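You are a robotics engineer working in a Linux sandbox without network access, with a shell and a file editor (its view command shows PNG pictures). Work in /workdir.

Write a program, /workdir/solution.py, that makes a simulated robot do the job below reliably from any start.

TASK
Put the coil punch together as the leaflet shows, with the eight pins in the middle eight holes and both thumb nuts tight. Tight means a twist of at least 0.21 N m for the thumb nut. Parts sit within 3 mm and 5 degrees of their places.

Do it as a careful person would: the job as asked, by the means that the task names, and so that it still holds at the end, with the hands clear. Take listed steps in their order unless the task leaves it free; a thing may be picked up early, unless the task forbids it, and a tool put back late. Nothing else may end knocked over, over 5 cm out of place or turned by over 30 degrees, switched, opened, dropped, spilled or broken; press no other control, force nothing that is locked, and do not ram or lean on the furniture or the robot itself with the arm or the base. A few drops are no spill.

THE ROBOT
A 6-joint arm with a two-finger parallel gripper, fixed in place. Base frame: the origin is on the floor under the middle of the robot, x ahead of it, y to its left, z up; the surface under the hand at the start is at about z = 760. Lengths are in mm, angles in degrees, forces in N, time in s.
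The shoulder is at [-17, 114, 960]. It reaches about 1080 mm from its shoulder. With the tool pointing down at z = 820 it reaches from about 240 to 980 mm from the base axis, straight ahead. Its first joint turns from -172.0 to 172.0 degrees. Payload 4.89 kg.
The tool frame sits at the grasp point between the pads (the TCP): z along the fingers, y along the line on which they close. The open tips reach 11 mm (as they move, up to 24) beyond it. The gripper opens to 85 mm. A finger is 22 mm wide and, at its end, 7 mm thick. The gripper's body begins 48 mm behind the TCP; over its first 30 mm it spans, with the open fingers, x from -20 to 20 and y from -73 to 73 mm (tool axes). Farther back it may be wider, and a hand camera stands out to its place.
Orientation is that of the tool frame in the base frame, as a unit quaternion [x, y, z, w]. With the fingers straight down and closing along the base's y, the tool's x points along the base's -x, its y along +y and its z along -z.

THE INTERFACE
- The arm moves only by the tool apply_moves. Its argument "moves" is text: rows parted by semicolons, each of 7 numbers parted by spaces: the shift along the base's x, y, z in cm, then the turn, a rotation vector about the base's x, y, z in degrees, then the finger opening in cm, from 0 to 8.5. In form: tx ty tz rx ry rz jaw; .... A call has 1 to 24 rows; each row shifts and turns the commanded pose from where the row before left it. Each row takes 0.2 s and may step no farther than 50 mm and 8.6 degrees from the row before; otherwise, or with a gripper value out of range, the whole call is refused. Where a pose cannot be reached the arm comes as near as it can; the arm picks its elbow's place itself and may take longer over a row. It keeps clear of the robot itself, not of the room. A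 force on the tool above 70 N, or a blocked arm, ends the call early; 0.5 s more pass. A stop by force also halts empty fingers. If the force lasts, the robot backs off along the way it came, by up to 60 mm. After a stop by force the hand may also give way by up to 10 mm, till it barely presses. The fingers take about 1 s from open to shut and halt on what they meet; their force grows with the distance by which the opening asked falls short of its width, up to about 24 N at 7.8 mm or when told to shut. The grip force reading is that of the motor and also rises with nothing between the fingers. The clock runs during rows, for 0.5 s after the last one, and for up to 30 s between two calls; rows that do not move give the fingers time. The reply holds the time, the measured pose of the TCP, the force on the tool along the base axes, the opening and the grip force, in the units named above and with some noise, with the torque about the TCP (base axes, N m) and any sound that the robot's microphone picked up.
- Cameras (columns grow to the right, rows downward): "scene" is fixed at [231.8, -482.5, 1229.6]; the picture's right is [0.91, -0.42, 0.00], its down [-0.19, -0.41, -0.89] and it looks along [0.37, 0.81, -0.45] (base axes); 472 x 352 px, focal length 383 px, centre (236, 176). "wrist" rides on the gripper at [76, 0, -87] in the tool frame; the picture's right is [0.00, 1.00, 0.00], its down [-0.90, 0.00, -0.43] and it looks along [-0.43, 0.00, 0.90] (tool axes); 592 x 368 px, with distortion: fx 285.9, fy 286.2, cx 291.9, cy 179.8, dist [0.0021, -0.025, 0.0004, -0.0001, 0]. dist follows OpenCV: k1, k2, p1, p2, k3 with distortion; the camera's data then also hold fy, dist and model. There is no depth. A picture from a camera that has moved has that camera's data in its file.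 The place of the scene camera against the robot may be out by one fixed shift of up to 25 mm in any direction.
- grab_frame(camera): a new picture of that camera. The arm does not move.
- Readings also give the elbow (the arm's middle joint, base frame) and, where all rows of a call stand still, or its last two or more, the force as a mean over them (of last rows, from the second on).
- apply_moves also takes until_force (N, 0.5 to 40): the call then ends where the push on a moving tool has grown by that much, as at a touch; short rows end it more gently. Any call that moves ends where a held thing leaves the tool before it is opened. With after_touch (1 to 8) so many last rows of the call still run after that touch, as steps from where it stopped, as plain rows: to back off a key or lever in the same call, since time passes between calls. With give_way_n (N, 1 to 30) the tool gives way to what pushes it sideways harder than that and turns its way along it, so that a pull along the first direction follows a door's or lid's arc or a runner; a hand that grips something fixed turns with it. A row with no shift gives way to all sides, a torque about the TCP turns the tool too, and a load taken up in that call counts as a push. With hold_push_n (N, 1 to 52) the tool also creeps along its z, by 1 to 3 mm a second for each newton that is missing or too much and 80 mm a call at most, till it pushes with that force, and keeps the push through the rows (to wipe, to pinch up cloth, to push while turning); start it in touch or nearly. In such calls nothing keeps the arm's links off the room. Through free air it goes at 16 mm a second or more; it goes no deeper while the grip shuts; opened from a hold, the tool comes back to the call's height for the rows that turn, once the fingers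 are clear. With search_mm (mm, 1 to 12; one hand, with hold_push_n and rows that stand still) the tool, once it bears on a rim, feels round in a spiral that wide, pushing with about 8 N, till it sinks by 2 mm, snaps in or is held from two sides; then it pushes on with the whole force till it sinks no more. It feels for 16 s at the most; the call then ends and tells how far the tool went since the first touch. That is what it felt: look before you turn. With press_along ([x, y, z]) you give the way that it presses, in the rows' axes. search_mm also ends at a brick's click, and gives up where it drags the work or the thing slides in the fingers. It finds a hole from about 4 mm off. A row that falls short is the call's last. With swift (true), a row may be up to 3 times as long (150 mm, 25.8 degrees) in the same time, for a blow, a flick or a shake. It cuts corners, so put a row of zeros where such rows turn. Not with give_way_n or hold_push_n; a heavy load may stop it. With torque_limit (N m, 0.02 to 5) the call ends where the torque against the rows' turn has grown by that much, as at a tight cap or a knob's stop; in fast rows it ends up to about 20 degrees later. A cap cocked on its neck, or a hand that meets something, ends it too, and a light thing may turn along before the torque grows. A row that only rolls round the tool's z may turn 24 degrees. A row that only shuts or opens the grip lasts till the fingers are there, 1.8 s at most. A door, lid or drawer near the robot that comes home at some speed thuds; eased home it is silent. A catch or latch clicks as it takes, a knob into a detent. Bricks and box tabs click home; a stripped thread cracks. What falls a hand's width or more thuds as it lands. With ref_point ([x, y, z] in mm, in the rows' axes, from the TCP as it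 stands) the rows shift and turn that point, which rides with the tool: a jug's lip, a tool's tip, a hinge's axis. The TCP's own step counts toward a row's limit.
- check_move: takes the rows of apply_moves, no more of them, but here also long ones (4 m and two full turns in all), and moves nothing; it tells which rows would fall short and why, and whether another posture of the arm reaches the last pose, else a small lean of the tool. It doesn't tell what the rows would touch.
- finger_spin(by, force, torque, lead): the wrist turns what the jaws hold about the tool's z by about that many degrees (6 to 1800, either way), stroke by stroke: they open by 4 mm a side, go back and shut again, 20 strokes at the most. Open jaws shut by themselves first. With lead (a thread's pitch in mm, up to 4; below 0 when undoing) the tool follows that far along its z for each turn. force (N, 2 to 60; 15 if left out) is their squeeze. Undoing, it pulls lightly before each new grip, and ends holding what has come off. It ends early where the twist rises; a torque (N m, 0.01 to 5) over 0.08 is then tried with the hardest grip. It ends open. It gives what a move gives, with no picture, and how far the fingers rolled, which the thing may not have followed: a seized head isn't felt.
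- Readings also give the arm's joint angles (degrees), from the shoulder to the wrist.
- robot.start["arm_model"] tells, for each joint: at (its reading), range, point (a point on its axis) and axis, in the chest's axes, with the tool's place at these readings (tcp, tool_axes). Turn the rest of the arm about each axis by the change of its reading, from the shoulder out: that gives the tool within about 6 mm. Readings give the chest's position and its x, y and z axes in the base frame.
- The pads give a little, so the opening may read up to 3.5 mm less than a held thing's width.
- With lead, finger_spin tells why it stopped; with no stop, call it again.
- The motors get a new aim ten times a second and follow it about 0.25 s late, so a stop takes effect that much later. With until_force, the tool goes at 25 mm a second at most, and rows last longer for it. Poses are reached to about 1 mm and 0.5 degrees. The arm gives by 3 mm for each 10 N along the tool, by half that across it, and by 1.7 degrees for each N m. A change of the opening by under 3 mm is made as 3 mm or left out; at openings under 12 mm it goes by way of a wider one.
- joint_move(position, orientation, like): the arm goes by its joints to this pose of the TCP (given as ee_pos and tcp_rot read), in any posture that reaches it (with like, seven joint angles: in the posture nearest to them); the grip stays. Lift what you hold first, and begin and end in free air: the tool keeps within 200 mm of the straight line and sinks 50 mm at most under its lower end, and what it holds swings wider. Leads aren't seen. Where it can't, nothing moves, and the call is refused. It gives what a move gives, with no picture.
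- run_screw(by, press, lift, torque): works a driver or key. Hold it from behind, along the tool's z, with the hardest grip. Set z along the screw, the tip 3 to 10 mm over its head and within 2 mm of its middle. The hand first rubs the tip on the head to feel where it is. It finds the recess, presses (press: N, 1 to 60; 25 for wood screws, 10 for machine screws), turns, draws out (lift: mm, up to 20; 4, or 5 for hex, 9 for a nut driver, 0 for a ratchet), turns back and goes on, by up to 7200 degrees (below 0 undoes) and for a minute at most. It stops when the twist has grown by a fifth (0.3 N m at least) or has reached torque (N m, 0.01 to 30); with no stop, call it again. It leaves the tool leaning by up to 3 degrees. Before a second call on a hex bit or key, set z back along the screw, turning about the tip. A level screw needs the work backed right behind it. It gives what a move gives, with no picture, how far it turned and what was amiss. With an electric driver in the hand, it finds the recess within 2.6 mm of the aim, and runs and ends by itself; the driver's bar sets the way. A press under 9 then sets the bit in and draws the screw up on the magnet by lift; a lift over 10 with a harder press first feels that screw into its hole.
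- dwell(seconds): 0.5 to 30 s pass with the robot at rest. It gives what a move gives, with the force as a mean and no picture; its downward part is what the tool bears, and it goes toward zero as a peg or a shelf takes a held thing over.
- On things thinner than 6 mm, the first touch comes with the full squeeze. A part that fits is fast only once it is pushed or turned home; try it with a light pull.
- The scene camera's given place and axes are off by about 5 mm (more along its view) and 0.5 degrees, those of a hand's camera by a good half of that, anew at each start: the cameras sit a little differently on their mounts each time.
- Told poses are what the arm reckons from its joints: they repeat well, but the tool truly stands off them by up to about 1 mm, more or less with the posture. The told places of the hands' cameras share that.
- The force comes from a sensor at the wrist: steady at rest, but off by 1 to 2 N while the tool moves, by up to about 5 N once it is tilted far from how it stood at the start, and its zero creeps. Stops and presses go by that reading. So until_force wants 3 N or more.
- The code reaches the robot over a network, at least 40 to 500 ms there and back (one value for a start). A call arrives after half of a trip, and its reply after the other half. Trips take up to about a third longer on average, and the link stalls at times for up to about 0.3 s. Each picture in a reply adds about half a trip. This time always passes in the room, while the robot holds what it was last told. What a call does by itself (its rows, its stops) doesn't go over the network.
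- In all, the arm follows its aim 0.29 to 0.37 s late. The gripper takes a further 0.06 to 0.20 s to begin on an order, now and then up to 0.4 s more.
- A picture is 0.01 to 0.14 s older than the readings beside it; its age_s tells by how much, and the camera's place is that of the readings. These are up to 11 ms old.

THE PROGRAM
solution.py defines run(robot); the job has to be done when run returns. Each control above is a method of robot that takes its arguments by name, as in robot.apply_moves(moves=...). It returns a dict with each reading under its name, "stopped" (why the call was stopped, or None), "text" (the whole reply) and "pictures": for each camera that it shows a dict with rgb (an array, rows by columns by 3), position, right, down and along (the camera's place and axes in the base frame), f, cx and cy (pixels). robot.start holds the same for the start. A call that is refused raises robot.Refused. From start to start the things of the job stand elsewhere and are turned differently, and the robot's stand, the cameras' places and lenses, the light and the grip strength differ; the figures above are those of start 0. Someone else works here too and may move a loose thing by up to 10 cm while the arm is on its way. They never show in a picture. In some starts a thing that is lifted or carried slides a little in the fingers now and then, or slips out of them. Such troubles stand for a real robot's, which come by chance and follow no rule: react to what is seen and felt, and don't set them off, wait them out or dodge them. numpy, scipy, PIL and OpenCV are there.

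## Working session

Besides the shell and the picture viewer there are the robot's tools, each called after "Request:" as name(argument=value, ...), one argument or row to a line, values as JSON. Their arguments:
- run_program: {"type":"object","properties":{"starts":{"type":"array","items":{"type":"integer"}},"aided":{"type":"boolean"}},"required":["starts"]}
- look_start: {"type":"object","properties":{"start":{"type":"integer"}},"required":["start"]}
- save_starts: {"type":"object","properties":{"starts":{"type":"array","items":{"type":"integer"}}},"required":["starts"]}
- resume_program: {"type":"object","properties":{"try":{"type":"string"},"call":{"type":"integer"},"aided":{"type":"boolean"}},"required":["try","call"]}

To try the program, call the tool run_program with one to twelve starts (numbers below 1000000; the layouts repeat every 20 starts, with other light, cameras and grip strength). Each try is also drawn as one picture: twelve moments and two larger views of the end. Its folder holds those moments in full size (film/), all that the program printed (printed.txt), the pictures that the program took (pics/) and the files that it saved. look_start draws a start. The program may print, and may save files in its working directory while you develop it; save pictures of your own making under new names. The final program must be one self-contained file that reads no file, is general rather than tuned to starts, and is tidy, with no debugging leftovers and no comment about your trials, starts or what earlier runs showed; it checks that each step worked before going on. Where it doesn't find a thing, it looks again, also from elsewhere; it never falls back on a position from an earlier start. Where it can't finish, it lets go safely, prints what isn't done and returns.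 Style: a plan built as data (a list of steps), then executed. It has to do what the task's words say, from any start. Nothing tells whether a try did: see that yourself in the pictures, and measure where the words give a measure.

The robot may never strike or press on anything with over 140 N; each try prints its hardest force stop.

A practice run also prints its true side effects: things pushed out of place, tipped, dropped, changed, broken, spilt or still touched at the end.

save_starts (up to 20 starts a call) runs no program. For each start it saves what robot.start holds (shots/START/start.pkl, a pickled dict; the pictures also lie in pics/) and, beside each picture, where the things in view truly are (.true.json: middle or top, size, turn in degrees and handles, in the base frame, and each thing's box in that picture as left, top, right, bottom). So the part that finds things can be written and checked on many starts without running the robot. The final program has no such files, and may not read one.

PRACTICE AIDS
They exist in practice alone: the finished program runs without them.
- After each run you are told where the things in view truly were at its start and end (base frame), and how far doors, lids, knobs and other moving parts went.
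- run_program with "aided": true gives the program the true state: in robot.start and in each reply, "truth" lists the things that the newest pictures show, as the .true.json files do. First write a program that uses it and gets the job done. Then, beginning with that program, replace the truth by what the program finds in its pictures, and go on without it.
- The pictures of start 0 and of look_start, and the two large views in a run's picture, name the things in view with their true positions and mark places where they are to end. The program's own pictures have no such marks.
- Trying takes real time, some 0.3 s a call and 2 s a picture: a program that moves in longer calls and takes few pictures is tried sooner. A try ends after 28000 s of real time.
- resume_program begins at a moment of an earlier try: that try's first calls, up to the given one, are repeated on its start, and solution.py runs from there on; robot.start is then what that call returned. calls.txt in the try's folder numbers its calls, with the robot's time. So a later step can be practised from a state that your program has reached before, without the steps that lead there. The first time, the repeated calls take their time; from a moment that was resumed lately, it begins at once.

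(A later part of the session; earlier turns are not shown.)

```bash
cd /workdir && cat src/e_arm.py src/f_bench.py
```

```text
# ---------------------------------------------------------------- the arm

class Chain:
    """The arm's kinematics, to tell in advance which poses it reaches."""

    def __init__(self, start):
        model, used = start["arm_model"], [0, 1, 3, 4, 5, 6]
        chest = np.eye(4)
        chest[:3, :3], chest[:3, 3] = np.array(start["chest axes"]).T, start["chest position"]
        self.home = np.array(model["at"])[used]
        self.limits = np.array(model["range"])[used] + [8, -8]
        self.limits[2, 0] += 12
        self.points = apply(chest, np.array(model["point"])[used])
        self.axes = np.array(model["axis"])[used] @ chest[:3, :3].T
        tool = np.eye(4)
        tool[:3, :3], tool[:3, 3] = np.array(model["tool_axes"]).T, model["tcp"]
        self.tool = chest @ tool

    def forward(self, joints):
        """The tool's pose, and the points and axes of the joints."""
        T, points, axes = np.eye(4), [], []
        for point, axis, angle in zip(self.points, self.axes, joints - self.home):
            points.append(apply(T, point))
            axes.append(T[:3, :3] @ axis)
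            step = turn(*axis * angle)
            step[:3, 3] = point - step[:3, :3] @ point
            T = T @ step
        return T @ self.tool, np.array(points), np.array(axes)

    def azimuth(self, T):
        return np.degrees(np.arctan2(*(T[:2, 3] - self.points[0, :2])[::-1]))

    def solve(self, T):
        """The joints for a pose, elbow up and with room to spare, or None."""
        joints = self.home.copy()
        swing = self.azimuth(T) - self.azimuth(self.tool)
        joints[0] += swing
        joints[5] += swing - wrap(yaw_of(T) - yaw_of(self.tool))
        for _ in range(25):
            now, points, axes = self.forward(joints)
            miss = np.r_[T[:3, 3] - now[:3, 3], 300 * np.radians(rotvec(T[:3, :3] @ now[:3, :3].T))]
            if np.linalg.norm(miss) < 0.5:
                joints[5] = wrap(joints[5])
                within = (joints > self.limits[:, 0]) & (joints < self.limits[:, 1])
                return joints if within.all() else None
            J = np.r_[np.cross(axes, now[:3, 3] - points).T, 300 * axes.T]
            step = np.degrees(np.linalg.solve(J.T @ J + 100 * np.eye(6), J.T @ miss))
            joints += step / max(1, abs(step).max() / 25)
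            joints[2] = max(joints[2], 5)
        return None

    def between(self, A, B, step, swing):
        """Poses from A to B. The tool turns the way round that its last joint allows."""
        yaw = wrap(yaw_of(B) - yaw_of(A))
        if abs(yaw) > 10:
            rolls = [wrap(self.home[5] + self.azimuth(T) - self.azimuth(self.tool) - yaw_of(T) + yaw_of(self.tool))
                     if joints is None else joints[5] for T in (A, B) for joints in [self.solve(T)]]
            wanted = self.azimuth(B) - self.azimuth(A) - (rolls[1] - rolls[0])
            yaw += 360 * np.round((wanted - yaw) / 360)
        lean = rotvec(pose(yaw=-yaw) @ B @ inv(A))
        shift = B[:3, 3] - A[:3, 3]
        n = int(max(1, np.ceil(np.linalg.norm(shift) / step), np.ceil(np.hypot(yaw, np.linalg.norm(lean)) / swing)))
        poses = [pose(yaw=s * yaw) @ turn(*s * lean) @ A for s in np.arange(1, n + 1) / n]
        for i, T in enumerate(poses):
            T[:3, 3] = A[:3, 3] + shift * (i + 1) / n
        return poses

    def through(self, start, goals, step=40.0):
        poses = [start]
        for goal in goals:
            poses += self.between(poses[-1], goal, step, 8.0)
        return poses[1:]

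    def reaches(self, *poses):
        return all(self.solve(T) is not None for T in poses)

    def drawn_in(self, T, distance):
        """The pose, that much nearer to the robot."""
        outward = np.r_[T[:2, 3] - self.points[0, :2], 0]
        return shifted(T, -distance * outward / np.linalg.norm(outward))

    def within_reach(self, T):
        """The nearest pose toward the robot that the arm reaches."""
        nearer = (self.drawn_in(T, distance) for distance in range(0, 300, 15))
        return next((near for near in nearer if self.reaches(near)), T)


class Arm:
    """Moves the tool to poses, and takes pictures."""

    def __init__(self, robot):
        self.robot, self.chain = robot, Chain(robot.start)
        self.read(robot.start)
        self.aim, self.jaw = self.pose, min(self.opening, 85.0)
        self.mount = inv(self.pose) @ told_pose(robot.start["pictures"]["wrist"])

    def read(self, reply):
        self.reply = reply
        self.pose = np.eye(4)
        self.pose[:3, :3] = Rotation.from_quat(reply["tcp_rot"]).as_matrix()
        self.pose[:3, 3] = reply["ee_pos"]
        self.force, self.torque = np.array(reply["wrist_force"]), np.array(reply["wrist_torque"])
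        self.opening = reply["width"]

    def rows(self, poses):
        steps = [np.r_[(B[:3, 3] - A[:3, 3]) / 10, rotvec(B @ inv(A)), self.jaw / 10]
                 for A, B in zip([self.aim] + poses, poses)]
        return "; ".join(" ".join(f"{value:.4f}" for value in step) for step in steps)

    def can_follow(self, poses):
        some = poses[::-1][::len(poses) // 24 + 1][::-1]
        return not self.robot.check_move(moves=self.rows(some)).get("would fall short")

    def follow(self, poses, jaw=None, rest=0, **options):
        """Runs through the poses, a row each. Tells whether it got to the end."""
        self.jaw = self.jaw if jaw is None else float(np.clip(jaw, 0, 85))
        poses = poses + [poses[-1] if poses else self.aim] * rest
        for first in range(0, len(poses), 24):
            some = poses[first:first + 24]
            self.read(self.robot.apply_moves(moves=self.rows(some), **options))
            self.aim = some[-1]
            miss = six_of(inv(self.aim) @ self.pose)
            if self.reply["stopped"] or np.linalg.norm(miss[:3]) > 12 or np.linalg.norm(miss[3:]) > 3:
                self.aim = self.pose
                return False
        return True

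    def move(self, *goals, step=40.0, **options):
        return self.follow(self.chain.through(self.aim, goals, step), **options)

    def rise(self, height, **options):
        return self.move(raised(self.aim, height), **options)

    def grip(self, opening):
        self.follow([], jaw=opening, rest=3)

    def spin(self, **options):
        """Turns what the fingers hold, stroke by stroke. Gives the reason if it ends early."""
        self.read(self.robot.finger_spin(**options))
        self.aim, self.jaw = self.pose, self.opening
        return self.reply["stopped"]

    def settle(self, goal, point=(0, 0, 0), across=0.6, height=1.0, heading=1.0):
        """Brings a point of the tool's frame to where the goal has it, within these tolerances.

        The arm ignores tiny corrections, and lands a little differently after each larger one. So it
        steps aside and comes back, aiming off by its mean error, till it happens to land well.
        """
        self.move(goal)
        errors = []
        for _ in range(10):
            if (abs(rotvec(goal @ inv(self.pose))) < (0.45, 0.45, heading)).all():
                break
            errors.append(rotvec(self.pose @ inv(self.aim)))
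            aim = turn(*-np.mean(errors, axis=0)) @ goal
            aim[:3, 3] = self.aim[:3, 3]
            self.follow([aim @ pose(yaw=1.2), aim], rest=1)
        errors = []
        for attempt in range(24):
            miss = apply(goal, point) - apply(self.pose, point)
            if np.hypot(*miss[:2]) < across * (1 + attempt / 20) and abs(miss[2]) < height * (1 + attempt / 20):
                break
            errors.append(self.aim[:3, 3] + miss)
            aim = self.aim.copy()
            aim[:3, 3] = np.mean(errors, axis=0)
            self.follow([shifted(aim, [1.5, 1.5, 1.5]), aim], rest=1)

    def view(self):
        picture = self.robot.grab_frame(camera="wrist")["pictures"]["wrist"]
        return View(picture, self.pose, self.mount, self.opening)

# ---------------------------------------------------------------- the bench

STOCK = {BASE: 1, TRAY: 1, BLOCK: 1, CARRIER: 1, STRIPPER: 1, BAR: 1, STOP: 1, NUT: 2, SPRING: 2}


class Bench:
    """What is known of the table: the leaflet, the things of the job, bare cloth and foreign things."""

    def __init__(self, leaflet):
        self.leaflet, self.things = leaflet, []
        self.bare, self.foreign = np.zeros((0, 2)), np.zeros((0, 2))

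    def all_of(self, *kinds):
        return [thing for thing in self.things if thing.kind in kinds]

    @property
    def base(self):
        return self.all_of(BASE)[0]

    def loose(self, *kinds):
        return [thing for thing in self.all_of(*kinds) if thing not in self.base.riders]

    def others(self, thing):
        """The things that may hide a part of this one."""
        return [other for other in self.things * (thing.kind is not STUD)
                if other is not thing and apart(other.pose, thing.pose) < other.kind.radius + thing.kind.radius + 80]

    def add(self, thing):
        self.things.append(thing)
        if thing.kind is BLOCK:
            thing.riders = [Thing(PIN, thing.pose @ pose(x, y, 4)) for x, y in NESTS]
            self.things += thing.riders

    def take_stock(self, chart):
        """Adds the things that are still missing, and tells whether all are there now."""
        for kind, count in STOCK.items():
            missing = count - len(self.all_of(kind))
            for thing in chart.find(kind, self.things, missing) if missing else ():
                self.add(thing)
        return all(len(self.all_of(kind)) == count for kind, count in STOCK.items())

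    def note_floor(self, chart):
        bare, foreign, seen = chart.floor(self.things)
        if len(seen):
            fresh = cKDTree(seen)
            self.bare, self.foreign = (np.vstack([old[fresh.query(old)[0] > 3], new])
                                       for old, new in ((self.bare, bare), (self.foreign, foreign)))

    def obstacles(self, without=()):
        points = [thing.skin for thing in self.things + [self.leaflet] if thing not in without]
        points += [np.c_[self.foreign, np.full(len(self.foreign), TABLE + z)] for z in (4, 12, 20)]
        return cKDTree(np.vstack(points), balanced_tree=False)

    def room(self, things):
        """A function that tells how far points are from these things, from foreign ones and from the cloth's edge."""
        low, high, cell = self.bare.min(0) - 60, self.bare.max(0) + 60, 4.0
        shape = tuple(((high - low) / cell).astype(int) + 1)

        def cells(points):
            return tuple(np.moveaxis(np.clip(np.rint((points[..., :2] - low) / cell), 0, np.array(shape) - 1), -1, 0)
                         .astype(int))

        free = np.zeros(shape, bool)
        free[cells(self.bare)] = True
        free = ndimage.binary_closing(free, iterations=5)
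        for points in [self.foreign, self.leaflet.skin] + [thing.skin for thing in things]:
            free[cells(points)] = False
        distance = cell * ndimage.distance_transform_edt(free)
        return lambda points: distance[cells(points)]


def gap(obstacles, points, poses, most=30.0):
    """How near these points of the tool's frame come to an obstacle, at any of the poses."""
    moved = np.vstack([apply(T, points) for T in poses])
    return min(most, obstacles.query(moved, distance_upper_bound=most)[0].min())


# ---------------------------------------------------------------- room for the tray

FRONT = pose(y=-133)        # where the tray stands, in the base's frame, before it is slid in
CORRIDOR = Kind("way of the tray", [Box(both(74), (-190, -70), (0, 1)), Box(both(26), (-220, -190), (0, 1))], [])
SLEDGE = Kind("underside of the base", [Box(both(125), both(65), (0, 1))], [])
DRAG_RADIUS = 105.0         # how far from its middle the friction under the base acts


def dragged(T, post, shift):
    """The poses through which the base goes while one of its posts is pulled along."""
    poses, count = [T], int(np.ceil(np.linalg.norm(shift) / 15))
    step = np.asarray(shift) / count
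    for _ in range(count):
        T = poses[-1]
        x, y, _ = lever = T[:3, :3] @ (post, ROW, 0)
        swing = np.degrees((x * step[1] - y * step[0]) / (DRAG_RADIUS ** 2 + lever @ lever))
        poses.append(pose(*T[:3, 3] + lever + step, yaw_of(T) + swing) @ pose(-post, -ROW))
    return poses


def drag_plans(start, room):
    """Series of pulls on the base that leave room before its slot, as (cost, pulls, poses passed)."""
    rim = SLEDGE.footprint[~SLEDGE.covers(SLEDGE.footprint[:, :2], -8)]
    least = np.minimum(room(apply(start, rim)) - 4, 20)
    plans = [(0.0, [], [start])]
    for wanted in (12, 28, 28):
        yield sorted((plan for plan in plans if room(apply(plan[2][-1], CORRIDOR.footprint)).min() >= wanted),
                     key=lambda plan: plan[0])
        longer = []
        for cost, pulls, passed in plans:
            for post, heading in grid(POSTS, np.arange(0, 360, 30)):
                for length in (30, 60, 100, 150):
                    shift = pose(yaw=heading)[:3, 0] * length
                    poses = dragged(passed[-1], post, shift)
                    if any((room(apply(T, rim)) < least).any() for T in poses):
                        break
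                    longer.append((cost + length, pulls + [(post, shift)], passed + poses))
        plans = longer


# ---------------------------------------------------------------- grips

@dataclass(eq=False)
class Grip:
    tool: np.ndarray        # the tool's pose in the part's frame
    width: float
    opening: float          # before taking and after letting go
    cost: float


def grips(width, tips, spots=((0, 0),), yaws=(0, 180), leans=(0,), room=12.0, cost=0.0, cants=(0,)):
    """Grips with the fingertips at that height. At yaw 0 the fingers close along the part's y.

    A lean turns the hand about that line; a cant tilts the line itself.
    """
    found = []
    for (x, y), yaw, lean, cant in product(spots, yaws, leans, cants):
        height = tips + 5 + 11 * np.sin(np.radians(abs(lean))) + (width + room) / 2 * np.sin(np.radians(abs(cant)))
        tool = pose(x, y, height, yaw) @ DOWN @ turn(x=cant) @ turn(y=lean) @ pose(z=5 - fingertip(width))
        found.append(Grip(tool, width, width + room, cost + abs(lean) / 5 + abs(cant)))
    return found


ROUND = tuple(range(0, 360, 20))
LEANS = (0, -15, 15, -30, 30, -45, 45, -60, 60)
CANTS = (-10, 10, -20, 20)
HANDLE, MIDDLE = [(0, -72.5)], [(0, 0), (-20, 0), (20, 0)]

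# For each part: the turns that leave it the same, the grips to fit it with, and those that merely move it.
TURNS = {TRAY: (0,), STOP: (0, 180), STRIPPER: (0,), CARRIER: (0,), BAR: (0, 180),
         SPRING: ROUND, NUT: ROUND, PIN: ROUND}
GRIPS = {TRAY: grips(13, 9, HANDLE, (-90,), room=16) + grips(13, 9, HANDLE, (90,), room=16, cost=15),
         STOP: grips(20, 5, yaws=(90, -90)),
         STRIPPER: grips(34, -1) + grips(34, 1.2, cost=10), CARRIER: grips(34, 1.2),
         BAR: grips(28, 8, [(25, 0)], (180,)) + grips(28, 8, [(-25, 0)], (0,)) + grips(28, 8, cost=10),
         SPRING: grips(18, 13, yaws=ROUND[::2]), NUT: grips(30, 3, yaws=ROUND[::2]),
         PIN: grips(11, 42.5, [(3, 0)], (180,)) + grips(11, 42.5, [(3, 0)], (0,), cost=5)}
MOVING_GRIPS = {
    TRAY: grips(13, 9, HANDLE, (90, -90), LEANS, room=16)
    + grips(3, 7, [(73, 0), (-73, 0), (73, 35), (-73, 35), (73, -35), (-73, -35)], (90, -90), LEANS, 18, 8)
    + grips(3, 7, [(0, 55), (50, 55), (-50, 55), (45, -55), (-45, -55)], (0, 180), LEANS, 18, 8),
    STOP: grips(20, 5, yaws=(90, -90), leans=LEANS) + grips(56, 5, leans=LEANS, cost=6),
    STRIPPER: grips(34, 1.2, MIDDLE, leans=LEANS) + grips(34, -7, MIDDLE, leans=LEANS, cants=CANTS),
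    CARRIER: grips(34, 1.2, MIDDLE, leans=LEANS) + grips(34, -3, MIDDLE, leans=LEANS, cants=CANTS),
    BAR: grips(28, 8, MIDDLE, leans=LEANS) + grips(28, 2, MIDDLE, leans=LEANS, cants=CANTS),
    SPRING: grips(18, 7, yaws=(0,), leans=LEANS), NUT: grips(30, 3, yaws=(0,), leans=LEANS)}
POST_GRIPS = grips(8, 57, room=24)
```

```bash
cd /workdir && cat src/g_hand.py
```

```text
# ---------------------------------------------------------------- looking, carrying, taking and letting go

OVERHEAD = TABLE + 360      # the hand passes over everything here, the leaflet too
CARRY = TABLE + 150         # what is carried passes over the posts here
LOOK = 70.0                 # a part is measured from this far above its grip


def overlook(point):
    """A tool pose from which the camera looks down at a point of the table."""
    radius, azimuth = np.hypot(*point), np.degrees(np.arctan2(point[1], point[0]))
    reach = np.clip(radius - 35, 380, 780)
    lean = max(0.0, np.degrees(np.arctan2(radius - reach + 76, 445)) - 14)
    return pose(yaw=azimuth) @ pose(reach, 0, OVERHEAD) @ DOWN @ turn(y=-0.8 * lean)


class Hand:
    """The arm at the bench."""

    def __init__(self, robot):
        self.arm = Arm(robot)
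        self.chain = self.arm.chain
        self.bench = self.lost = None
        self.held = self.grip = self.hold = None        # `hold` is the held thing's pose in the tool's frame

    # -- moving

    def body(self):
        """Points on the hand and its load, in the tool's frame."""
        points = hand_skin(round(self.arm.jaw))
        return np.vstack([points, apply(self.hold, self.held.kind.skin)]) if self.held else points

    def ways(self, goal, points):
        """Waypoints to the goal: straight if it is near, else over the top and ever wider round the leaflet."""
        start = self.arm.aim
        if apart(start, goal) < 90 and angle_between(start, goal) < 30:
            yield [goal]
        for level in (CARRY, CARRY + 60, OVERHEAD - 60):
            ends = [self.chain.within_reach(raised(T, max(0.0, level - apply(T, points)[:, 2].min())))
                    for T in (start, goal)]
            yield ends + [goal]
            for detour in (70, 140, 220):
                inner = [self.chain.drawn_in(T, min(detour, max(0, np.hypot(*T[:2, 3]) - 450))) for T in ends]
                yield [ends[0], *inner, ends[1], goal]

    def travel(self, goal):
        points = self.body()[::2]
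        obstacles = self.bench.obstacles(without=[self.held])
        margin = min(18.0, 0.8 * gap(obstacles, points, [self.arm.aim, goal]))
        for way in self.ways(goal, points):
            poses = self.chain.through(self.arm.aim, way)
            if (gap(obstacles, points, self.chain.through(self.arm.aim, way, 20)) >= margin
                    and self.chain.reaches(*poses[::2]) and self.arm.can_follow(poses)):
                arrived = self.arm.follow(poses, rest=1)
                self.check_hold()
                if not arrived:
                    raise Trouble(f"the arm stopped on its way ({self.arm.reply['stopped']})")
                return
        raise Trouble("there is no free way for the hand")

    def withdraw(self):
        """Draws the hand straight up into free air."""
        height = CARRY - apply(self.arm.aim, self.body())[:, 2].min()
        if height > 0:
            self.arm.move(self.chain.within_reach(raised(self.arm.aim, height)), step=8, until_force=30)
        self.check_hold()

    def strain(self, T, rise, grip, obstacles):
        """The cost of coming down to a pose from that far above, or None if it is out of reach or too tight."""
        skin = hand_skin(round(grip.opening))
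        if (apply(T, skin)[:, 2] < TABLE + np.where(skin[:, 2] < -20, 8, 0)).any():
            return None
        low = self.chain.solve(T)
        high = None if low is None or abs(low[5]) > 157 else self.chain.solve(raised(T, rise))
        if high is None:
            return None
        room = gap(obstacles, skin, [raised(T, h) for h in (0, rise / 2, rise)])
        if room < 5:
            return None
        return 150 / room + abs(low[5]) / 30 + max(0.0, 45 - high[2]) / 4 + abs(low[4] - 90) / 6

    # -- looking

    def view(self):
        view = self.arm.view()
        if self.held:
            self.held.pose = view.tool @ self.hold
            view.load = copy(self.held)
        return view

    def chart(self, views, middle, half):
        return Map(views, np.subtract(middle, half), np.add(middle, half), self.bench.leaflet)

    def find_leaflet(self):
        self.arm.move(raised(self.arm.aim, OVERHEAD - self.arm.aim[2, 3]), jaw=85)
        views = []
        for azimuth in (12, -20, 40, -5, 25):
            self.arm.move(pose(yaw=azimuth) @ pose(460, 0, OVERHEAD) @ DOWN @ turn(y=-42), rest=1)
            views.append(self.view())
            T, score = find_leaflet(views, pose(850, 100, TABLE, -90), (300, 750), 20, 26, 18)
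            T, score = find_leaflet(views, T, (40, 30), 5, 10, 10)
            if score > 0.5 - 0.04 * len(views):
                self.bench = Bench(leaflet_thing(T))
                return
        raise Trouble("the leaflet is not to be seen")

    def overview(self, offset=(0, 0)):
        """Pictures of the whole table, which runs to both sides of the leaflet."""
        x, y = self.bench.leaflet.pose[:2, 3]
        views = []
        for i, side in enumerate((130, -130, -390, -650)):
            for ahead in (470, 720, 970)[::1 - 2 * (i % 2)]:
                if ahead < x or side < -150:
                    self.arm.move(overlook(np.add((ahead, y + side), offset)), rest=1)
                    views.append(self.view())
        return views

    def whole_chart(self, views):
        return self.chart(views, (725, self.bench.leaflet.pose[1, 3] - 185), (475, 665))

    def calibrate(self):
        """Looks at the base with the hand turned three ways and moved aside, to find the camera's true mount."""
        base = self.bench.base
        above = self.chain.within_reach(pose(*base.pose[:2, 3], TABLE + 250, self.chain.azimuth(base.pose)) @ DOWN)
        above = self.chain.drawn_in(above, 30)
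        views = []
        for T in (above @ pose(yaw=-90), above, raised(above @ pose(50, 40), 30), above @ pose(yaw=90)):
            self.travel(T)
            views.append(self.view())
        self.arm.mount, base.pose = calibrate(views, base.pose, self.arm.mount)

    def sight(self, thing, views, reach=12.0, swing=5.0):
        """Measures a thing near its known pose. Tells whether it is there."""
        fit = measure(views, thing.kind, thing.pose, reach, swing, self.bench.others(thing))
        there = fit.good(0.72 if thing.kind is BASE else 0.5)
        if there:
            thing.move_to(fit.pose)
        return there

    def search(self, thing):
        """Seeks a thing that is not where it was: round that place first, then all over the table."""
        if thing.kind is PIN:
            thing = self.bench.all_of(BLOCK)[0]
        middle, views = thing.pose[:2, 3], []
        known = [other for other in self.bench.things if other is not thing and other not in thing.riders]
        for offset in ((0, 0), (-70, 70), (-70, -70), None):
            if offset:
                self.travel(overlook(middle + offset))
                views.append(self.view())
                chart = self.chart(views, middle, thing.kind.radius + 150)
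            else:
                chart = self.whole_chart(self.overview())
            for found in chart.find(thing.kind, [other for other in known if other.kind is thing.kind], like=thing):
                thing.move_to(found.pose)
                return
        raise Trouble(f"the {thing.kind.name} is not to be found")

    # -- taking and letting go

    def check_hold(self):
        if self.held and self.arm.opening < max(self.grip.width - 5, 0.8):
            thing, self.held = self.held, None
            thing.pose = self.arm.pose @ self.hold
            self.lost = thing
            raise Trouble(f"the {thing.kind.name} has slipped out of the fingers")

    def taking(self, thing, grip, obstacles):
        """The cheapest turn of a thing for this grip, as (cost, turn), or None."""
        options = []
        for yaw in TURNS[thing.kind]:
            cost = self.strain(thing.pose @ pose(yaw=yaw) @ grip.tool, LOOK, grip, obstacles)
            if cost is not None:
                options.append((cost, yaw))
        return min(options, default=None)

    def choose(self, thing, options, obstacles):
        """The grip of the best (cost, grip) option that can be had where the thing lies, or None."""
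        best = None
        for cost, grip in sorted(options, key=lambda option: option[0]):
            if best and cost > best[0] - 5:
                break
            take = self.taking(thing, grip, obstacles)
            if take and (not best or cost + take[0] < best[0]):
                best = (cost + take[0], take[1], grip)
                if len(TURNS[thing.kind]) > 2:
                    break
        if best:
            thing.pose = thing.pose @ pose(yaw=best[1])
        return best and best[2]

    def approach(self, thing, grip):
        """Looks at a thing from above its grip. Tells whether it lies as the grip was chosen for."""
        before = thing.pose
        self.travel(raised(thing.pose @ grip.tool, LOOK))
        self.arm.grip(grip.opening)
        if not self.sight(thing, [self.view()]):
            self.search(thing)
            return False
        return thing.is_at(before, 8, 4)

    def close_on(self, name, goal, grip, above=35.0):
        """Comes down round something and shuts the fingers on it."""
        self.arm.settle(raised(goal, above), across=0.4, height=0.6, heading=0.3)
        if self.arm.rise(-above, step=3, until_force=6):
            self.arm.grip(0)
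            if -4.5 < self.arm.opening - grip.width < 2.5:
                return
        grip.cost += 3
        self.arm.grip(grip.opening)
        self.arm.move(raised(goal, LOOK))
        raise Trouble(f"the fingers did not get hold of the {name}")

    def take(self, thing, grip):
        self.close_on(thing.kind.name, thing.pose @ grip.tool, grip)
        for other in self.bench.things:
            other.riders = [rider for rider in other.riders if rider is not thing]
        self.held, self.grip = thing, grip
        off = six_of(inv(self.arm.pose) @ thing.pose @ grip.tool)
        self.hold = motion(off * (1, 0, 1, 0, 1, 0)) @ inv(grip.tool)       # the pads centre and square it

    def lift(self, height=LOOK):
        self.arm.move(raised(self.arm.aim, min(height, 30)), step=8)
        if height > 30:
            self.arm.rise(height - 30)
        self.check_hold()

    def weigh_up(self, view):
        """Measures how the thing sits in the fingers, where it may have slid or swung."""
        view = copy(view)
        view.load = None
        kind, T = self.held.kind, view.tool @ self.hold
        pads = inv(self.hold) @ pose(z=fingertip(self.grip.width) - 6)
        yaw = 0.5 if len(kind.yaws) > 1 else 0.0
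        fit = refine([view], kind, T, (0.7, 0.7, 0.4, 0.4, 0.7, yaw), pivot=pads)
        if not fit.good(0.7):
            slid = sweep([view], kind, T, (8, 0, 8, 0, 14, 0), pivot=pads)
            other = refine([view], kind, slid, (2, 0.7, 2, 0.4, 3, yaw), pivot=pads)
            fit = other if other.support > fit.support + 0.15 else fit
        if fit.good(0.45, 15):
            self.hold = inv(view.tool) @ fit.pose
        return fit.good(0.45, 15)

    def let_go(self, rise=LOOK):
        thing, self.held = self.held, None
        thing.pose = self.arm.pose @ self.hold
        self.arm.grip(self.grip.opening)
        self.arm.move(self.chain.within_reach(raised(self.arm.aim, rise)), step=20, rest=1)

    def set_down(self, place):
        """Stands the held thing on the table."""
        thing = self.held
        self.travel(raised(place @ inv(self.hold), LOOK))
        self.weigh_up(self.view())
        goal = place @ inv(self.hold)
        self.arm.move(raised(goal, LOOK), raised(goal, 55))
        if not self.arm.move(raised(goal, 4), step=4, until_force=6) and self.height_over(place) > 9:
            self.lift()
            raise Trouble(f"something is in the way where the {thing.kind.name} was to be put down")
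        self.arm.rise(-8, step=1, until_force=3)
        self.let_go()
        thing.pose = place
        if not self.sight(thing, [self.view()]):
            self.search(thing)

    def height_over(self, place):
        return (self.arm.pose @ self.hold)[2, 3] - place[2, 3]

    # -- moving things on the table

    def free_places(self, thing, kept_clear=()):
        """Places for a thing on bare cloth within easy reach, the best first. It swings round with the arm."""
        room = self.bench.room([other for other in self.bench.things if other is not thing] + list(kept_clear))
        spots = np.unique(np.round(self.bench.bare / 20) * 20, axis=0)
        spare = room(spots) - thing.kind.radius
        reach = np.linalg.norm(spots - self.chain.points[0, :2], axis=1)
        cost = np.linalg.norm(spots - thing.pose[:2, 3], axis=1) - 5 * np.minimum(spare, 70)
        usable = (spare > 20) & (reach > 380 + thing.kind.radius) & (reach < 860 - thing.kind.radius)
        places = []
        for spot in spots[usable][np.argsort(cost[usable])]:
            place = pose(*spot, TABLE)
            if len(places) < 8 and all(apart(place, other) > 50 for other in places):
                swing = self.chain.azimuth(place) - self.chain.azimuth(thing.pose)
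                places.append(place @ pose(yaw=yaw_of(thing.pose) + swing))
        return places

    def put_away(self):
        """Stands whatever the fingers hold on a free place."""
        thing = self.held
        thing.pose = self.arm.pose @ self.hold
        obstacles = self.bench.obstacles(without=[thing])
        for place in self.free_places(thing):
            if self.strain(place @ inv(self.hold), LOOK, self.grip, obstacles) is not None:
                return self.set_down(place)
        raise Trouble(f"there is no place for the {thing.kind.name}")

    def carry(self, thing, places):
        """Moves a thing to the first of these places that the hand can serve, if it still lies where it did."""
        obstacles = self.bench.obstacles(without=[thing])
        takes = [(take[0] + grip.cost, pose(yaw=take[1]), grip) for grip in MOVING_GRIPS[thing.kind]
                 for take in [self.taking(thing, grip, obstacles)] if take]
        takes.sort(key=lambda take: take[0])
        for place in places:
            for _, turned, grip in takes[:8]:
                if self.strain(place @ turned @ grip.tool, LOOK, grip, obstacles) is not None:
                    thing.pose = thing.pose @ turned
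                    if self.approach(thing, grip):
                        self.take(thing, grip)
                        self.lift()
                        self.set_down(place @ turned)
                    return
        raise Trouble(f"there is no grip for the {thing.kind.name}")

    def post_grip(self, T, post, shift, obstacles):
        """The tool's pose for pulling on a post of the base at this pose, or None. The pads face the pull."""
        at = pose(*apply(T, (post, ROW, 0)), np.degrees(np.arctan2(shift[1], shift[0])) - 90)
        options = []
        for grip in POST_GRIPS:
            costs = [self.strain(shifted(at @ grip.tool, way), 90, grip, obstacles) for way in (0, shift)]
            if None not in costs:
                options.append((sum(costs), at @ grip.tool))
        return min(options, key=lambda option: option[0], default=(None, None))[1]

    def drag(self, post, shift):
        """Pulls the base along the table by a post, if it still stands where it did."""
        base, grip = self.bench.base, POST_GRIPS[0]
        before, obstacles = base.pose, self.bench.obstacles(without=[base])
        self.travel(raised(self.post_grip(before, post, shift, obstacles), 90))
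        self.arm.grip(grip.opening)
        if not self.sight(base, [self.view()]):
            self.search(base)
        goal = self.post_grip(base.pose, post, shift, obstacles)
        if goal is None or not base.is_at(before, 8, 4):
            return
        self.close_on("post", goal, grip, 80)
        start = self.arm.pose
        self.arm.move(shifted(self.arm.aim, shift), step=4, until_force=35)
        self.arm.move(shifted(self.arm.pose, -shift / np.linalg.norm(shift)), rest=1)
        base.move_to(dragged(base.pose, post, (self.arm.pose - start)[:3, 3] * (1, 1, 0) + 1e-3)[-1])
        self.arm.grip(grip.opening)
        self.arm.rise(90, step=20)
        self.search(base)
```

```bash
cd /workdir && cat src/h_work.py; for f in dev_log.py dev_skip.py dev_drop.py res.sh lg ev show.py devlib.py ed.py; do echo "#### $f"; cat $f; done
```

```text
# ---------------------------------------------------------------- the work

@dataclass
class Step:
    name: str
    action: object
    kind: Kind = None
    seat: np.ndarray = None     # the part's place in the base's frame
    mouth: float = POST_TOP     # height of its underside where it meets post, dowel or hole

    @property
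    def drop(self):
        return self.mouth - self.seat[2, 3]


FEELERS = [(0, 0), (0, 0)] + [0.8 * pose(yaw=angle)[:2, 0] for angle in (0, 180, 60, 240, 120, 300)]
PITCH, THREAD_START, TIGHT = 1.25, 7.6, 0.32


class Fitter(Hand):
    """Carries out the steps."""

    def attempt(self, step):
        for self.tries in range(6):
            try:
                if self.tries:
                    self.recover(step)
                step.action(self, step)
                return True
            except (Trouble, self.arm.robot.Refused) as trouble:
                print(f"{step.name}: {trouble}")
        return False

    def recover(self, step):
        self.withdraw()
        if self.held and (self.grip not in GRIPS.get(step.kind, ()) or step.kind is TRAY):
            self.put_away()
        if self.lost:
            self.arm.grip(85)
            near_seat = self.lost.kind is step.kind and apart(self.lost.pose, self.bench.base.pose @ step.seat) < 15
            if not (near_seat and self.seek_on_guide(self.lost, step)):
                self.search(self.lost)
            self.lost = None

    def survey(self, step):
        """Finds the base, calibrates the camera on it, and then finds all other parts."""
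        if not self.bench:
            self.find_leaflet()
        bench, views = self.bench, self.overview(np.random.uniform(-1, 1, 2) * 40 * bool(self.tries))
        bench.things = self.whole_chart(views).find(BASE)
        if not bench.things:
            raise Trouble("the base is not to be seen")
        self.calibrate()
        for view in views:
            view.pose = view.tool @ self.arm.mount
        chart = self.whole_chart(views)
        if not bench.take_stock(chart):
            chart = self.whole_chart(views + self.overview((-60, 110)))
            if not bench.take_stock(chart):
                raise Trouble("not all the parts are to be seen")
        bench.note_floor(chart)

    def seating(self, step, T, obstacles):
        """The grips with which the hand can bring a part to its seat on a base at this pose, with their costs."""
        for grip in GRIPS[step.kind]:
            cost = self.strain(T @ step.seat @ grip.tool, step.drop + 25, grip, obstacles)
            if step.kind is TRAY and self.strain(T @ FRONT @ grip.tool, LOOK, grip, obstacles) is None:
                continue
            if cost is not None:
                yield cost + grip.cost, grip

    def grip_for(self, thing, step):
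        """The best grip that serves both where the thing lies and at its seat, or None."""
        base = self.bench.base
        apart_from_punch = self.bench.obstacles(without=[base, *base.riders, thing])
        around = apart_from_punch if self.on_guide(thing, step) else self.bench.obstacles(without=[thing])
        return self.choose(thing, self.seating(step, base.pose, apart_from_punch), around)

    def on_guide(self, thing, step):
        seat = self.bench.base.pose @ step.seat
        return apart(thing.pose, seat) < 4 and -3 < (thing.pose - seat)[2, 3] < step.drop

    def fetch(self, step):
        """Takes a part for the step. One that lies awkwardly is moved to a better place first."""
        for _ in range(5):
            thing = min(self.bench.loose(step.kind), key=lambda part: apart(part.pose, self.bench.base.pose @ step.seat))
            grip = self.grip_for(thing, step)
            if not grip:
                self.carry(thing, [place @ pose(yaw=yaw) for place in self.free_places(thing) for yaw in (35, -35, 0)])
            elif self.approach(thing, grip):
                return self.take(thing, grip)
        raise Trouble(f"the {step.kind.name} cannot be taken")

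    # -- the tray

    def plan_room(self):
        """The pulls on the base after which the tray can go in and all seats are in reach, and the ground needed."""
        base, light = self.bench.base, self.bench.loose(TRAY, STOP, SPRING, NUT)
        room = self.bench.room([thing for thing in self.bench.things if thing not in (base, *light)])
        obstacles = self.bench.obstacles(without=[base, *light])

        def can_pull(pulls):
            T = base.pose
            for post, shift in pulls:
                if self.post_grip(T, post, shift, obstacles) is None:
                    return False
                T = dragged(T, post, shift)[-1]
            return all(any(self.seating(step, T, obstacles)) for step in PLAN if step.kind)

        for plans in drag_plans(base.pose, room):
            for _, pulls, passed in plans[:60]:
                if can_pull(pulls):
                    return pulls, [Thing(CORRIDOR, passed[-1])] + [Thing(SLEDGE, T) for T in passed[1:]]
        raise Trouble("there is no room to slide the tray in")

    def make_room(self):
        """Takes one step toward a clear way into the slot. Tells whether it was clear already."""
        pulls, ground = self.plan_room()
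        for thing in self.bench.loose(STOP, SPRING, NUT, TRAY):
            needed = ground[1:] if thing.kind is TRAY else ground
            if any(area.covers(thing.skin[:, :2], 15).any() for area in needed):
                self.carry(thing, self.free_places(thing, ground))
                return False
        if pulls:
            self.drag(*pulls[0])
        return not pulls

    def slide_in(self, step):
        base, tray = self.bench.base, self.bench.all_of(TRAY)[0]
        for _ in range(16):
            if not self.make_room():
                continue
            if tray.is_at(base.pose @ FRONT, 7, 4):
                grip = self.grip_for(tray, step)
                self.travel(raised(base.pose @ pose(y=50) @ grip.tool, 160))
                if self.sight(base, [self.view()]) and tray.is_at(base.pose @ FRONT, 7, 4):
                    break
                self.search(base)
            else:
                self.carry(tray, [base.pose @ FRONT] + self.free_places(tray, [Thing(CORRIDOR, base.pose)]))
        else:
            raise Trouble("the tray cannot be brought before the slot")
        self.fetch(step)
        self.lift(10)
        for side, height in ((0, 2), (0, 3.5), (0.8, 2), (-0.8, 2), (0, 0.7)):
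            track = base.pose @ pose(side, 0, step.seat[2, 3] + height)
            self.arm.settle(track @ pose(y=-126) @ inv(self.hold), apply(self.hold, (0, 56, 0)), 0.25, 0.4, 0.15)
            if self.push(track, 20, 1.5, 5):
                break
            self.push(track, -133 - (inv(track) @ self.arm.aim @ self.hold)[1, 3], 4)
        else:
            self.arm.rise(-14, step=1, until_force=3)
            self.let_go()
            raise Trouble("the tray does not enter the slot")
        self.push(track, 90, 4, 10)
        self.push(track, 8, 1, 4)
        self.arm.rise(-4, step=1, until_force=3)
        self.leave(step)

    def push(self, frame, length, step, force=None):
        """Moves the hand along the y of a frame. Tells whether it got that far without meeting the force."""
        options = {"until_force": force} if force else {}
        return self.arm.move(shifted(self.arm.aim, length * frame[:3, 1]), step=step, **options)

    # -- parts that go on from above

    def look_at_seat(self, step, stand, target, reach):
        self.travel(stand)
        view = self.view()
        if not self.weigh_up(view):
            raise Trouble(f"the {step.kind.name} cannot be made out in the fingers")
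        if not self.sight(target, [view], reach):
            self.search(self.bench.base)
            raise Trouble("the base is not where it was")

    def aim_at(self, step):
        """Looks at the base and at the held part from beside the seat. Gives the seat's pose."""
        base = self.bench.base
        if step.kind is PIN:
            carrier = self.bench.all_of(CARRIER)[0]
            self.look_at_seat(step, base.pose @ step.seat @ pose(0, 31, step.drop + 12) @ inv(self.hold), carrier, 6)
            return carrier.pose @ pose(step.seat[0, 3], 0, -29)
        above = raised(base.pose @ step.seat, CARRY - TABLE - step.seat[2, 3]) @ inv(self.hold)
        obstacles = self.bench.obstacles(without=[self.held])
        middle = (inv(above) @ base.pose)[:2, 3]
        sides = [above @ pose(np.clip(middle[0] + 25, -60, 60), y) for y in both(55)]
        stand = max(sides, key=lambda T: self.chain.reaches(T) * gap(obstacles, self.body(), [T])
                    - 0.05 * apart(T, base.pose))
        self.look_at_seat(step, stand, base, 12)
        if step.kind is NUT:
            stud = Thing(STUD, base.pose @ step.seat)
            self.look_at_seat(step, raised(stud.pose, step.drop + 9) @ inv(self.hold) @ pose(x=-26), stud, 3)
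            return stud.pose
        return base.pose @ step.seat

    def bring_over(self, step, seat):
        """Holds the part right above its mouth."""
        mouth = raised(seat, step.drop) @ inv(self.hold)
        self.arm.move(raised(mouth, min(25.0, self.arm.aim[2, 3] - mouth[2, 3]) if step.kind is not STOP else 100))
        self.arm.settle(raised(mouth, 3), self.hold[:3, 3], 0.2, heading=0.08 if step.kind.radius > 100 else 0.3)

    def thread_on(self, step):
        """Lowers the held part past its mouth. Gives its seat."""
        for offset in FEELERS:
            seat = self.aim_at(step) @ pose(*offset)
            self.bring_over(step, seat)
            if self.arm.rise(-9, step=1, until_force=4 if step.kind in (PIN, NUT) else 5):
                return seat
            self.lift(10)
        raise Trouble(f"the {step.kind.name} does not go on")

    def lower_to(self, seat, height):
        """Lowers the held part to that height over its seat. Tells whether it went freely, and stayed level."""
        torque, way = self.arm.torque, height - self.height_over(seat)
        if way > -1:
            return True
        return self.arm.rise(way, step=3, until_force=5, rest=2) and np.linalg.norm(self.arm.torque - torque) < 0.17

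    def slide_down(self, seat):
        """Lowers the held part to its seat. Where it catches, as on the posts' shoulders, it feels its way on."""
        for _ in range(4):
            if self.lower_to(seat, max(3, TABLE + SHOULDER - 3 - seat[2, 3])) and self.lower_to(seat, 3):
                self.arm.rise(-5, step=1, until_force=3)
            if self.height_over(seat) < 2.5:
                return
            self.arm.follow([], rest=3, hold_push_n=8, search_mm=2)
            self.arm.aim = self.arm.pose
            self.check_hold()
        raise Trouble(f"the {self.held.kind.name} sticks on its way down")

    def hold_on_guide(self, step):
        """Gets a part into the fingers and past its mouth. Gives its seat."""
        if not self.held:
            self.fetch(step)
            if self.on_guide(self.held, step):
                return self.bench.base.pose @ step.seat
            self.lift()
        return self.thread_on(step)

    def put_on(self, step):
        self.slide_down(self.hold_on_guide(step))
        self.leave(step)

    def leave(self, step):
        """Lets go of the part, and checks by eye that it sits in its place."""
        thing, base = self.held, self.bench.base
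        self.let_go()
        seat = thing.pose = base.pose @ step.seat
        fit = refine([self.view()], thing.kind, seat, (0.7, 0.7, 0.5, 0.3, 0.3, 0.3), self.bench.others(thing))
        if not (fit.good(0.5, 15) and thing.is_at(fit.pose, 3, 3)):
            self.lost = thing
            raise Trouble(f"the {thing.kind.name} is not seen in its place")
        base.riders.append(thing)

    def seek_on_guide(self, thing, step):
        """Looks for a part in its seat or stuck above it. Tells whether it is there."""
        base = self.bench.base
        above = pose(*(base.pose @ step.seat)[:2, 3], TABLE + 200, self.chain.azimuth(base.pose)) @ DOWN
        views = []
        for aside in (pose(-20, 45), pose(-20, -45)):
            self.travel(self.chain.within_reach(above @ aside))
            views.append(self.view())
        others = [other for other in self.bench.things if other is not thing]
        if not self.sight(base, views):
            self.search(base)
            return False
        fits = []
        for height in np.arange(0, step.drop - 2, 8):
            T = raised(base.pose @ step.seat, height)
            T = sweep(views, thing.kind, T, (0, 0, 4, 0, 5 * (thing.kind.radius > 100), 0), others)
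            fits.append(refine(views, thing.kind, T, (0.7, 0.7, 1, 0.5, 0.5, 0.3), others))
        fit = max(fits, key=lambda fit: fit.support)
        if fit.good(0.6, 30):
            thing.pose = fit.pose
        return fit.good(0.6, 30)

    # -- the nuts

    def screw_on(self, step):
        seat = self.hold_on_guide(step)
        if self.height_over(seat) > THREAD_START + 1:
            self.slide_down(raised(seat, THREAD_START))
        for _ in range(4):
            why = self.arm.spin(by=900, force=15, torque=TIGHT, lead=PITCH)
            if why:
                break
        if "torque asked" not in (why or "") or self.height_over(seat) > 2.5:
            self.lost = self.held
            self.let_go()
            raise Trouble(f"the thumb nut did not run down ({why})")
        self.leave(step)


PLAN = [
    Step("find the parts", Fitter.survey),
    Step("chip tray into the slot", Fitter.slide_in, TRAY, pose(0, -12, 8), 50),
    Step("paper stop on the dowels", Fitter.put_on, STOP, pose(DOWEL_X, -32, DECK), DECK + 14),
    Step("stripper plate on the posts", Fitter.put_on, STRIPPER, pose(0, ROW, 43)),
    *[Step(f"spring {n} on its post", Fitter.put_on, SPRING, pose(x, ROW, 49)) for n, x in enumerate(POSTS, 1)],
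    Step("pin carrier on the springs", Fitter.put_on, CARRIER, pose(0, ROW, 74)),
    *[Step(f"pin {n} in its hole", Fitter.put_on, PIN, pose(x, ROW, 45), 86) for n, x in enumerate(HOLES[2:10], 1)],
    Step("pressure bar on the posts", Fitter.put_on, BAR, pose(0, ROW, 86)),
    *[Step(f"thumb nut {n} tight", Fitter.screw_on, NUT, pose(x, ROW, 107)) for n, x in enumerate(POSTS, 1)],
]


def run(robot):
    fitter = Fitter(robot)
    for number, step in enumerate(PLAN):
        if not fitter.attempt(step):
            print("Not done:", "; ".join(rest.name for rest in PLAN[number:]))
            return
    print("The coil punch is put together.")
#### dev_log.py

import pickle,time,traceback,sys,base64
np.set_printoptions(precision=2,suppress=True,linewidth=200)
LOG=open('log.txt','w'); VIEWS=[]; NCALL=[0]; FITTER=[None]
KINDS={k.name:k for k in list(globals().values()) if isinstance(k,Kind)}
def log(*a): print(f'[{NCALL[0]}]',*a,file=LOG,flush=True)
def _wrap(owner,name,after=None,before=None):
    g=globals(); f=getattr(owner,name) if owner else g[name]
    def w(*a,**k):
        if before: before(*a,**k)
        r=f(*a,**k)
        if after: after(r,*a,**k)
        return r
    if owner: setattr(owner,name,w)
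    else: g[name]=w
def _state(h):
    b=h.bench
    if not b: return None
    ix=lambda t:[i for i,o in enumerate(b.things) if o is t][0]
    return dict(things=[(t.kind.name,t.pose,[ix(r) for r in t.riders]) for t in b.things],leaf=b.leaflet.pose,bare=b.bare.astype(np.int16),foreign=b.foreign.astype(np.int16),
        mount=h.arm.mount,aim=h.arm.aim,jaw=h.arm.jaw,held=h.held and (ix(h.held),h.hold,(h.grip.tool,h.grip.width,h.grip.opening,h.grip.cost)),call=NCALL[0])
def _restore(h,d):
    h.bench=b=Bench(leaflet_thing(d['leaf'])); b.things=[Thing(KINDS[k],T) for k,T,_ in d['things']]
    for t,(_,_,r) in zip(b.things,d['things']): t.riders=[b.things[i] for i in r]
    b.bare,b.foreign=d['bare'].astype(float),d['foreign'].astype(float); h.arm.mount,h.arm.aim,h.arm.jaw=d['mount'],d['aim'],d['jaw']; NCALL[0]=d['call']
    if d['held']: h.held,h.hold,h.grip=b.things[d['held'][0]],d['held'][1],Grip(*d['held'][2])
def _v(v,*a):
    v.n=len(VIEWS); VIEWS.append(0); log('view',v.n)
    h=FITTER[0]
    pickle.dump(dict(v=(v.rgb.astype(np.uint8),v.pose,v.tool,v.opening),load=v.load and (v.load.kind.name,v.load.pose),things=[(t.kind.name,t.pose) for t in h.bench.things] if h.bench else [],leaf=h.bench and h.bench.leaflet.pose),open(f'v{v.n:03d}.pkl','wb'))
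_wrap(Hand,'view',_v)
def _init(r,s,*a):
    FITTER[0]=s
    if STATE: _restore(s,STATE)
_wrap(Hand,'__init__',_init)
def _f(r,s,poses,jaw=None,rest=0,**o):
    if o or not r or not poses: log('  move',len(poses),o,'OK' if r else 'STOP '+str(s.reply['stopped']).replace('the force on the tool changed by as much as was asked','F').replace('stopped in ','').split(';')[0][:70],'z %.1f'%(s.pose[2,3]-TABLE),'F',s.force.round(1),'M',s.torque,'w',s.opening)
_wrap(Arm,'follow',_f)
_wrap(Arm,'settle',lambda r,s,goal,point=(0,0,0),*a,**k:log('  settle',(apply(goal,point)-apply(s.pose,point)).ravel(),rotvec(goal@inv(s.pose))))
def _r(r,views,kind,T,spread,others=(),pivot=SAME,prior=None):
    if sys._getframe(3).f_code.co_name not in('find','<listcomp>','calibrate'):
        log('  fit',sys._getframe(2).f_code.co_name,kind.name,[getattr(v,'n',0) for v in views],'d',six_of(inv(T@pivot)@r.pose@pivot),'at',r.pose[:3,3].round(1),round(yaw_of(r.pose),2),'sup %.2f/%d'%(r.support,r.count))
_wrap(None,'refine',_r)
_wrap(None,'calibrate',lambda r,*a:log('calib',r[0][:3,3],six_of(inv(a[2])@r[0]),r[1][:3,3],round(yaw_of(r[1]),2)))
_wrap(None,'find_leaflet',lambda r,*a:log('leaflet',r[0][:2,3],round(yaw_of(r[0])),round(r[1],2)))
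_wrap(Trouble,'__init__',before=lambda s,m,*a:log('TROUBLE',m))
class _Robot:
    def __init__(s,r): 
        s.r=r; s.start=dict(r.start); s.Refused=r.Refused
        if STATE: s.start['pictures']={'wrist':dict(right=[1,0,0],down=[0,1,0],along=[0,0,1],position=[0,0,0])}
    def __getattr__(s,n):
        def f(**k):
            NCALL[0]+=1; r=getattr(s.r,n)(**k); t=r.get('text','')
            if n=='check_move' and 'every row is in reach' not in t: log('check',t[:200])
            if n=='finger_spin': log('spin',k,{a:b for a,b in r.items() if a not in('text','pictures','tcp_rot','elbow','joint angles','chest position','chest axes','time_s','finger_force')})
            for w in ('thud','click','crack'):
                if w in t: log('SOUND',w)
            return r
        return f
for _i,_s in enumerate(PLAN):
    def _mk(a,i):
        def w(f,s):
            log('== ',i,s.name,'t=%.0f cpu=%.0f'%(f.arm.reply['time_s'],time.process_time()))
            pickle.dump((i,_state(f)),open(f's{NCALL[0]:04d}.pkl','wb')); return a(f,s)
        return w
    _s.action=_mk(_s.action,_i)
_run=run; STATE=None
def resume(blob,last=None):
    global STATE
    i,STATE=pickle.loads(base64.b64decode(blob)); PLAN[:]=PLAN[i:last]
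def run(robot):
    try: _run(_Robot(robot))
    except Exception: log(traceback.format_exc()); print('CRASH',traceback.format_exc()[-300:])
    if FITTER[0]: pickle.dump((len(PLAN),_state(FITTER[0])),open(f's{NCALL[0]:04d}.pkl','wb'))
    log('END')
#### dev_skip.py

_att=Fitter.attempt
def _attempt(s,step):
    s.skip=False
    try: ok=_att(s,step)
    except StopIteration: ok=True
    return ok
Fitter.attempt=_attempt
_rec=Fitter.recover
def _recover(s,step):
    if s.lost and s.lost.kind is PIN:
        t=s.lost; s.withdraw(); s.arm.grip(85); s.travel(overlook(t.pose[:2,3])); s.view(); s.bench.things.remove(t); s.lost=None; raise StopIteration
    _rec(s,step)
Fitter.recover=_recover
#### dev_drop.py

def drops(self, step):
    rng=np.random.default_rng(int(self.arm.pose[0,3]*10)); b=self.bench; base=b.base
    for kind in (PIN,SPRING,PIN,STOP,NUT,PIN,SPRING,NUT,PIN,TRAY,STRIPPER):
        st=[s for s in PLAN0 if s.kind is kind][0]
        try:
            if kind is TRAY:
                t=b.all_of(TRAY)[0]; g=self.choose(t,[(g.cost,g) for g in MOVING_GRIPS[TRAY][:18]],b.obstacles(without=[t])); self.approach(t,g); self.take(t,g)
            else: self.fetch(st)
            t=self.held; self.lift(); p0=t.pose[:3,3]
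            goal=base.pose@st.seat@pose(0,0,CARRY-TABLE-st.seat[2,3])@inv(self.hold)
            way=[raised(self.arm.aim,goal[2,3]-self.arm.aim[2,3]),goal]
            poses=self.chain.through(self.arm.aim,way); n=int(rng.integers(0,max(1,len(poses)-3)))
            jaw=self.arm.opening; rows=self.arm.rows(poses[:n+4]).split('; ')
            rows=[r if i<n else ' '.join(r.split()[:6]+['%.2f'%((jaw+8)/10)]) for i,r in enumerate(rows)]
            self.arm.read(self.arm.robot.apply_moves(moves='; '.join(rows))); self.arm.aim=self.arm.pose; self.held=None
            log('DROP',kind.name,'from',p0,'at',poses[n][:3,3],'end',self.arm.pose[:3,3]); b.things.remove(t)
            self.arm.grip(85); self.withdraw(); self.travel(overlook(poses[n][:2,3])); self.view()
        except Trouble: pass
    self.overview()
    self.travel(overlook((600,b.base.pose[1,3]-100)))
PLAN0=PLAN[:]; PLAN[1:]=[Step('drops',drops)]
#### res.sh
#!/bin/sh
# res.sh RUN CALL [last step] [extra tail]
set -e; cd /workdir; echo "raise SystemExit" > solution.py; python - "$@" <<'PY'
import sys,glob,base64
f=glob.glob(f'/workdir/runs/{sys.argv[1]}*/s{int(sys.argv[2]):04d}.pkl')[0]
open('/tmp/res_tail.py','w').write(f"\nresume({base64.b64encode(open(f,'rb').read())!r},{sys.argv[3] if len(sys.argv)>3 else None})\n"); print(f.split('/')[3])
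PY
./build.sh dev_log.py /tmp/res_tail.py $4
#### lg
#!/bin/sh
grep -v '\] view\|move 0 {} OK' /workdir/runs/$1*/log.txt | sed 's/^[^[]*\[/[/; s/  */ /g; s/\[ /[/g; s/ \]/]/g; s/.until_force.: //' | cut -c1-200
#### ev
#!/bin/sh
# events of interest in runs
for d in /workdir/runs/$1*/; do echo "## $(basename $d)"; sed 's/^[^[]*\[/[/; s/  */ /g; s/\[ /[/g; s/ \]/]/g; s/.until_force.: //; s/.hold_push_n.: 8, .search_mm.: 2/SEARCH/' $d/log.txt | awk '/\] ==/{s=$3} /TROUBLE|SEARCH|SOUND|check|Error|move (9|14) \{[45]\} STOP/{print "s" s, $0}' | cut -c1-${2:-150} | uniq -f2 | head -${3:-12}; done
#### show.py
from devlib import *
KINDS={k.name:k for k in (BASE,TRAY,STOP,STRIPPER,CARRIER,BAR,SPRING,NUT,PIN,BLOCK)}
def rundir(r): return glob.glob(f'/workdir/runs/{r}*')[0]
def load(r,n):
    d=pickle.load(open(f'{rundir(r)}/v{n:03d}.pkl','rb')); v=mkview(*d['v'])
    if d['load']: v.load=Thing(KINDS[d['load'][0]],d['load'][1])
    v.things=[Thing(KINDS[k],T) for k,T in d['things']]; v.leaf=d['leaf']
    return v
if __name__=='__main__':
    r=sys.argv[1]; sc=float(sys.argv[2]); nc=int(sys.argv[3]); crop=eval(sys.argv[4]) or (0,592,0,368); ims=[]
    for a in sys.argv[5:]:
        v=load(r,int(a.rstrip('o')))
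        if a.endswith('o'):
            im=overlay(v,[],sc); 
            for t in v.things:
                w=copy(v); own=v.load and np.allclose(t.pose,v.load.pose)
                if own: w.load=None
                o=Outline(w,t.kind,t.pose,[x for x in v.things if x is not t and not(own)])
                for u in (o.uv+.5)*sc-.5: cv2.circle(im,tuple(np.round(u).astype(int).tolist()),1,(255,0,255),-1)
        else: im=overlay(v,[],sc)
        im=im[int(crop[2]*sc):int(crop[3]*sc),int(crop[0]*sc):int(crop[1]*sc)].copy(); cv2.putText(im,a,(4,16),0,.5,(255,0,0),2); ims.append(im)
    tile(ims,nc)
#### devlib.py
import pickle,json,time,glob,sys
from PIL import Image
from core import *
np.set_printoptions(precision=1,suppress=True,linewidth=200)
PIC0=pickle.load(open('/workdir/shots/0/start.pkl','rb'))['pictures']['wrist']
def mkview(rgb,told,tool,opening,fix=np.eye(4)):
    p=dict(PIC0);p.update(rgb=rgb); return View(p,tool,inv(tool)@told@fix,opening)
def truth(s):
    T={}
    for c in ['scene','wrist']:
        for t in json.load(open(f'/workdir/shots/{s%20}/pics/000_{c}.true.json'))['things']: T[(t['name'],tuple(t['centre']))]=t
    return list(T.values())
def overlay(view,things,sc=2,others=()):
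    im=cv2.resize(view.rgb.astype(np.uint8),None,fx=sc,fy=sc,interpolation=cv2.INTER_CUBIC)
    for t in things:
        o=Outline(view,t.kind,t.pose,others)
        if len(o.uv)<4: continue
        m,f=o.match(1.5)
        for u,ok in zip((o.uv+.5)*sc-.5,f&(abs(m)<.7)): cv2.circle(im,tuple(np.round(u).astype(int).tolist()),1,(0,255,0) if ok else (255,0,255),-1)
    return im
def tile(ims,nc,fn='/workdir/v/s.png'):
    ims=list(ims)
    while len(ims)%nc: ims.append(ims[0]*0)
    Image.fromarray(np.vstack([np.hstack(ims[i:i+nc]) for i in range(0,len(ims),nc)])).save(fn)
#### ed.py
def sub(fn,a,b):
    fn='/workdir/src/'+[f for f in __import__('os').listdir('/workdir/src') if f.startswith(fn)][0]
    s=open(fn).read(); assert s.count(a)==1,(fn,a,s.count(a)); open(fn,'w').write(s.replace(a,b))
def cut(fn,a,b,new):
    """replace from a up to (not including) b"""
    fn='/workdir/src/'+[f for f in __import__('os').listdir('/workdir/src') if f.startswith(fn)][0]
    s=open(fn).read(); assert s.count(a)==1,(fn,a,s.count(a)); i=s.index(a); j=s.index(b,i) if b else len(s); open(fn,'w').write(s[:i]+new+s[j:])
```

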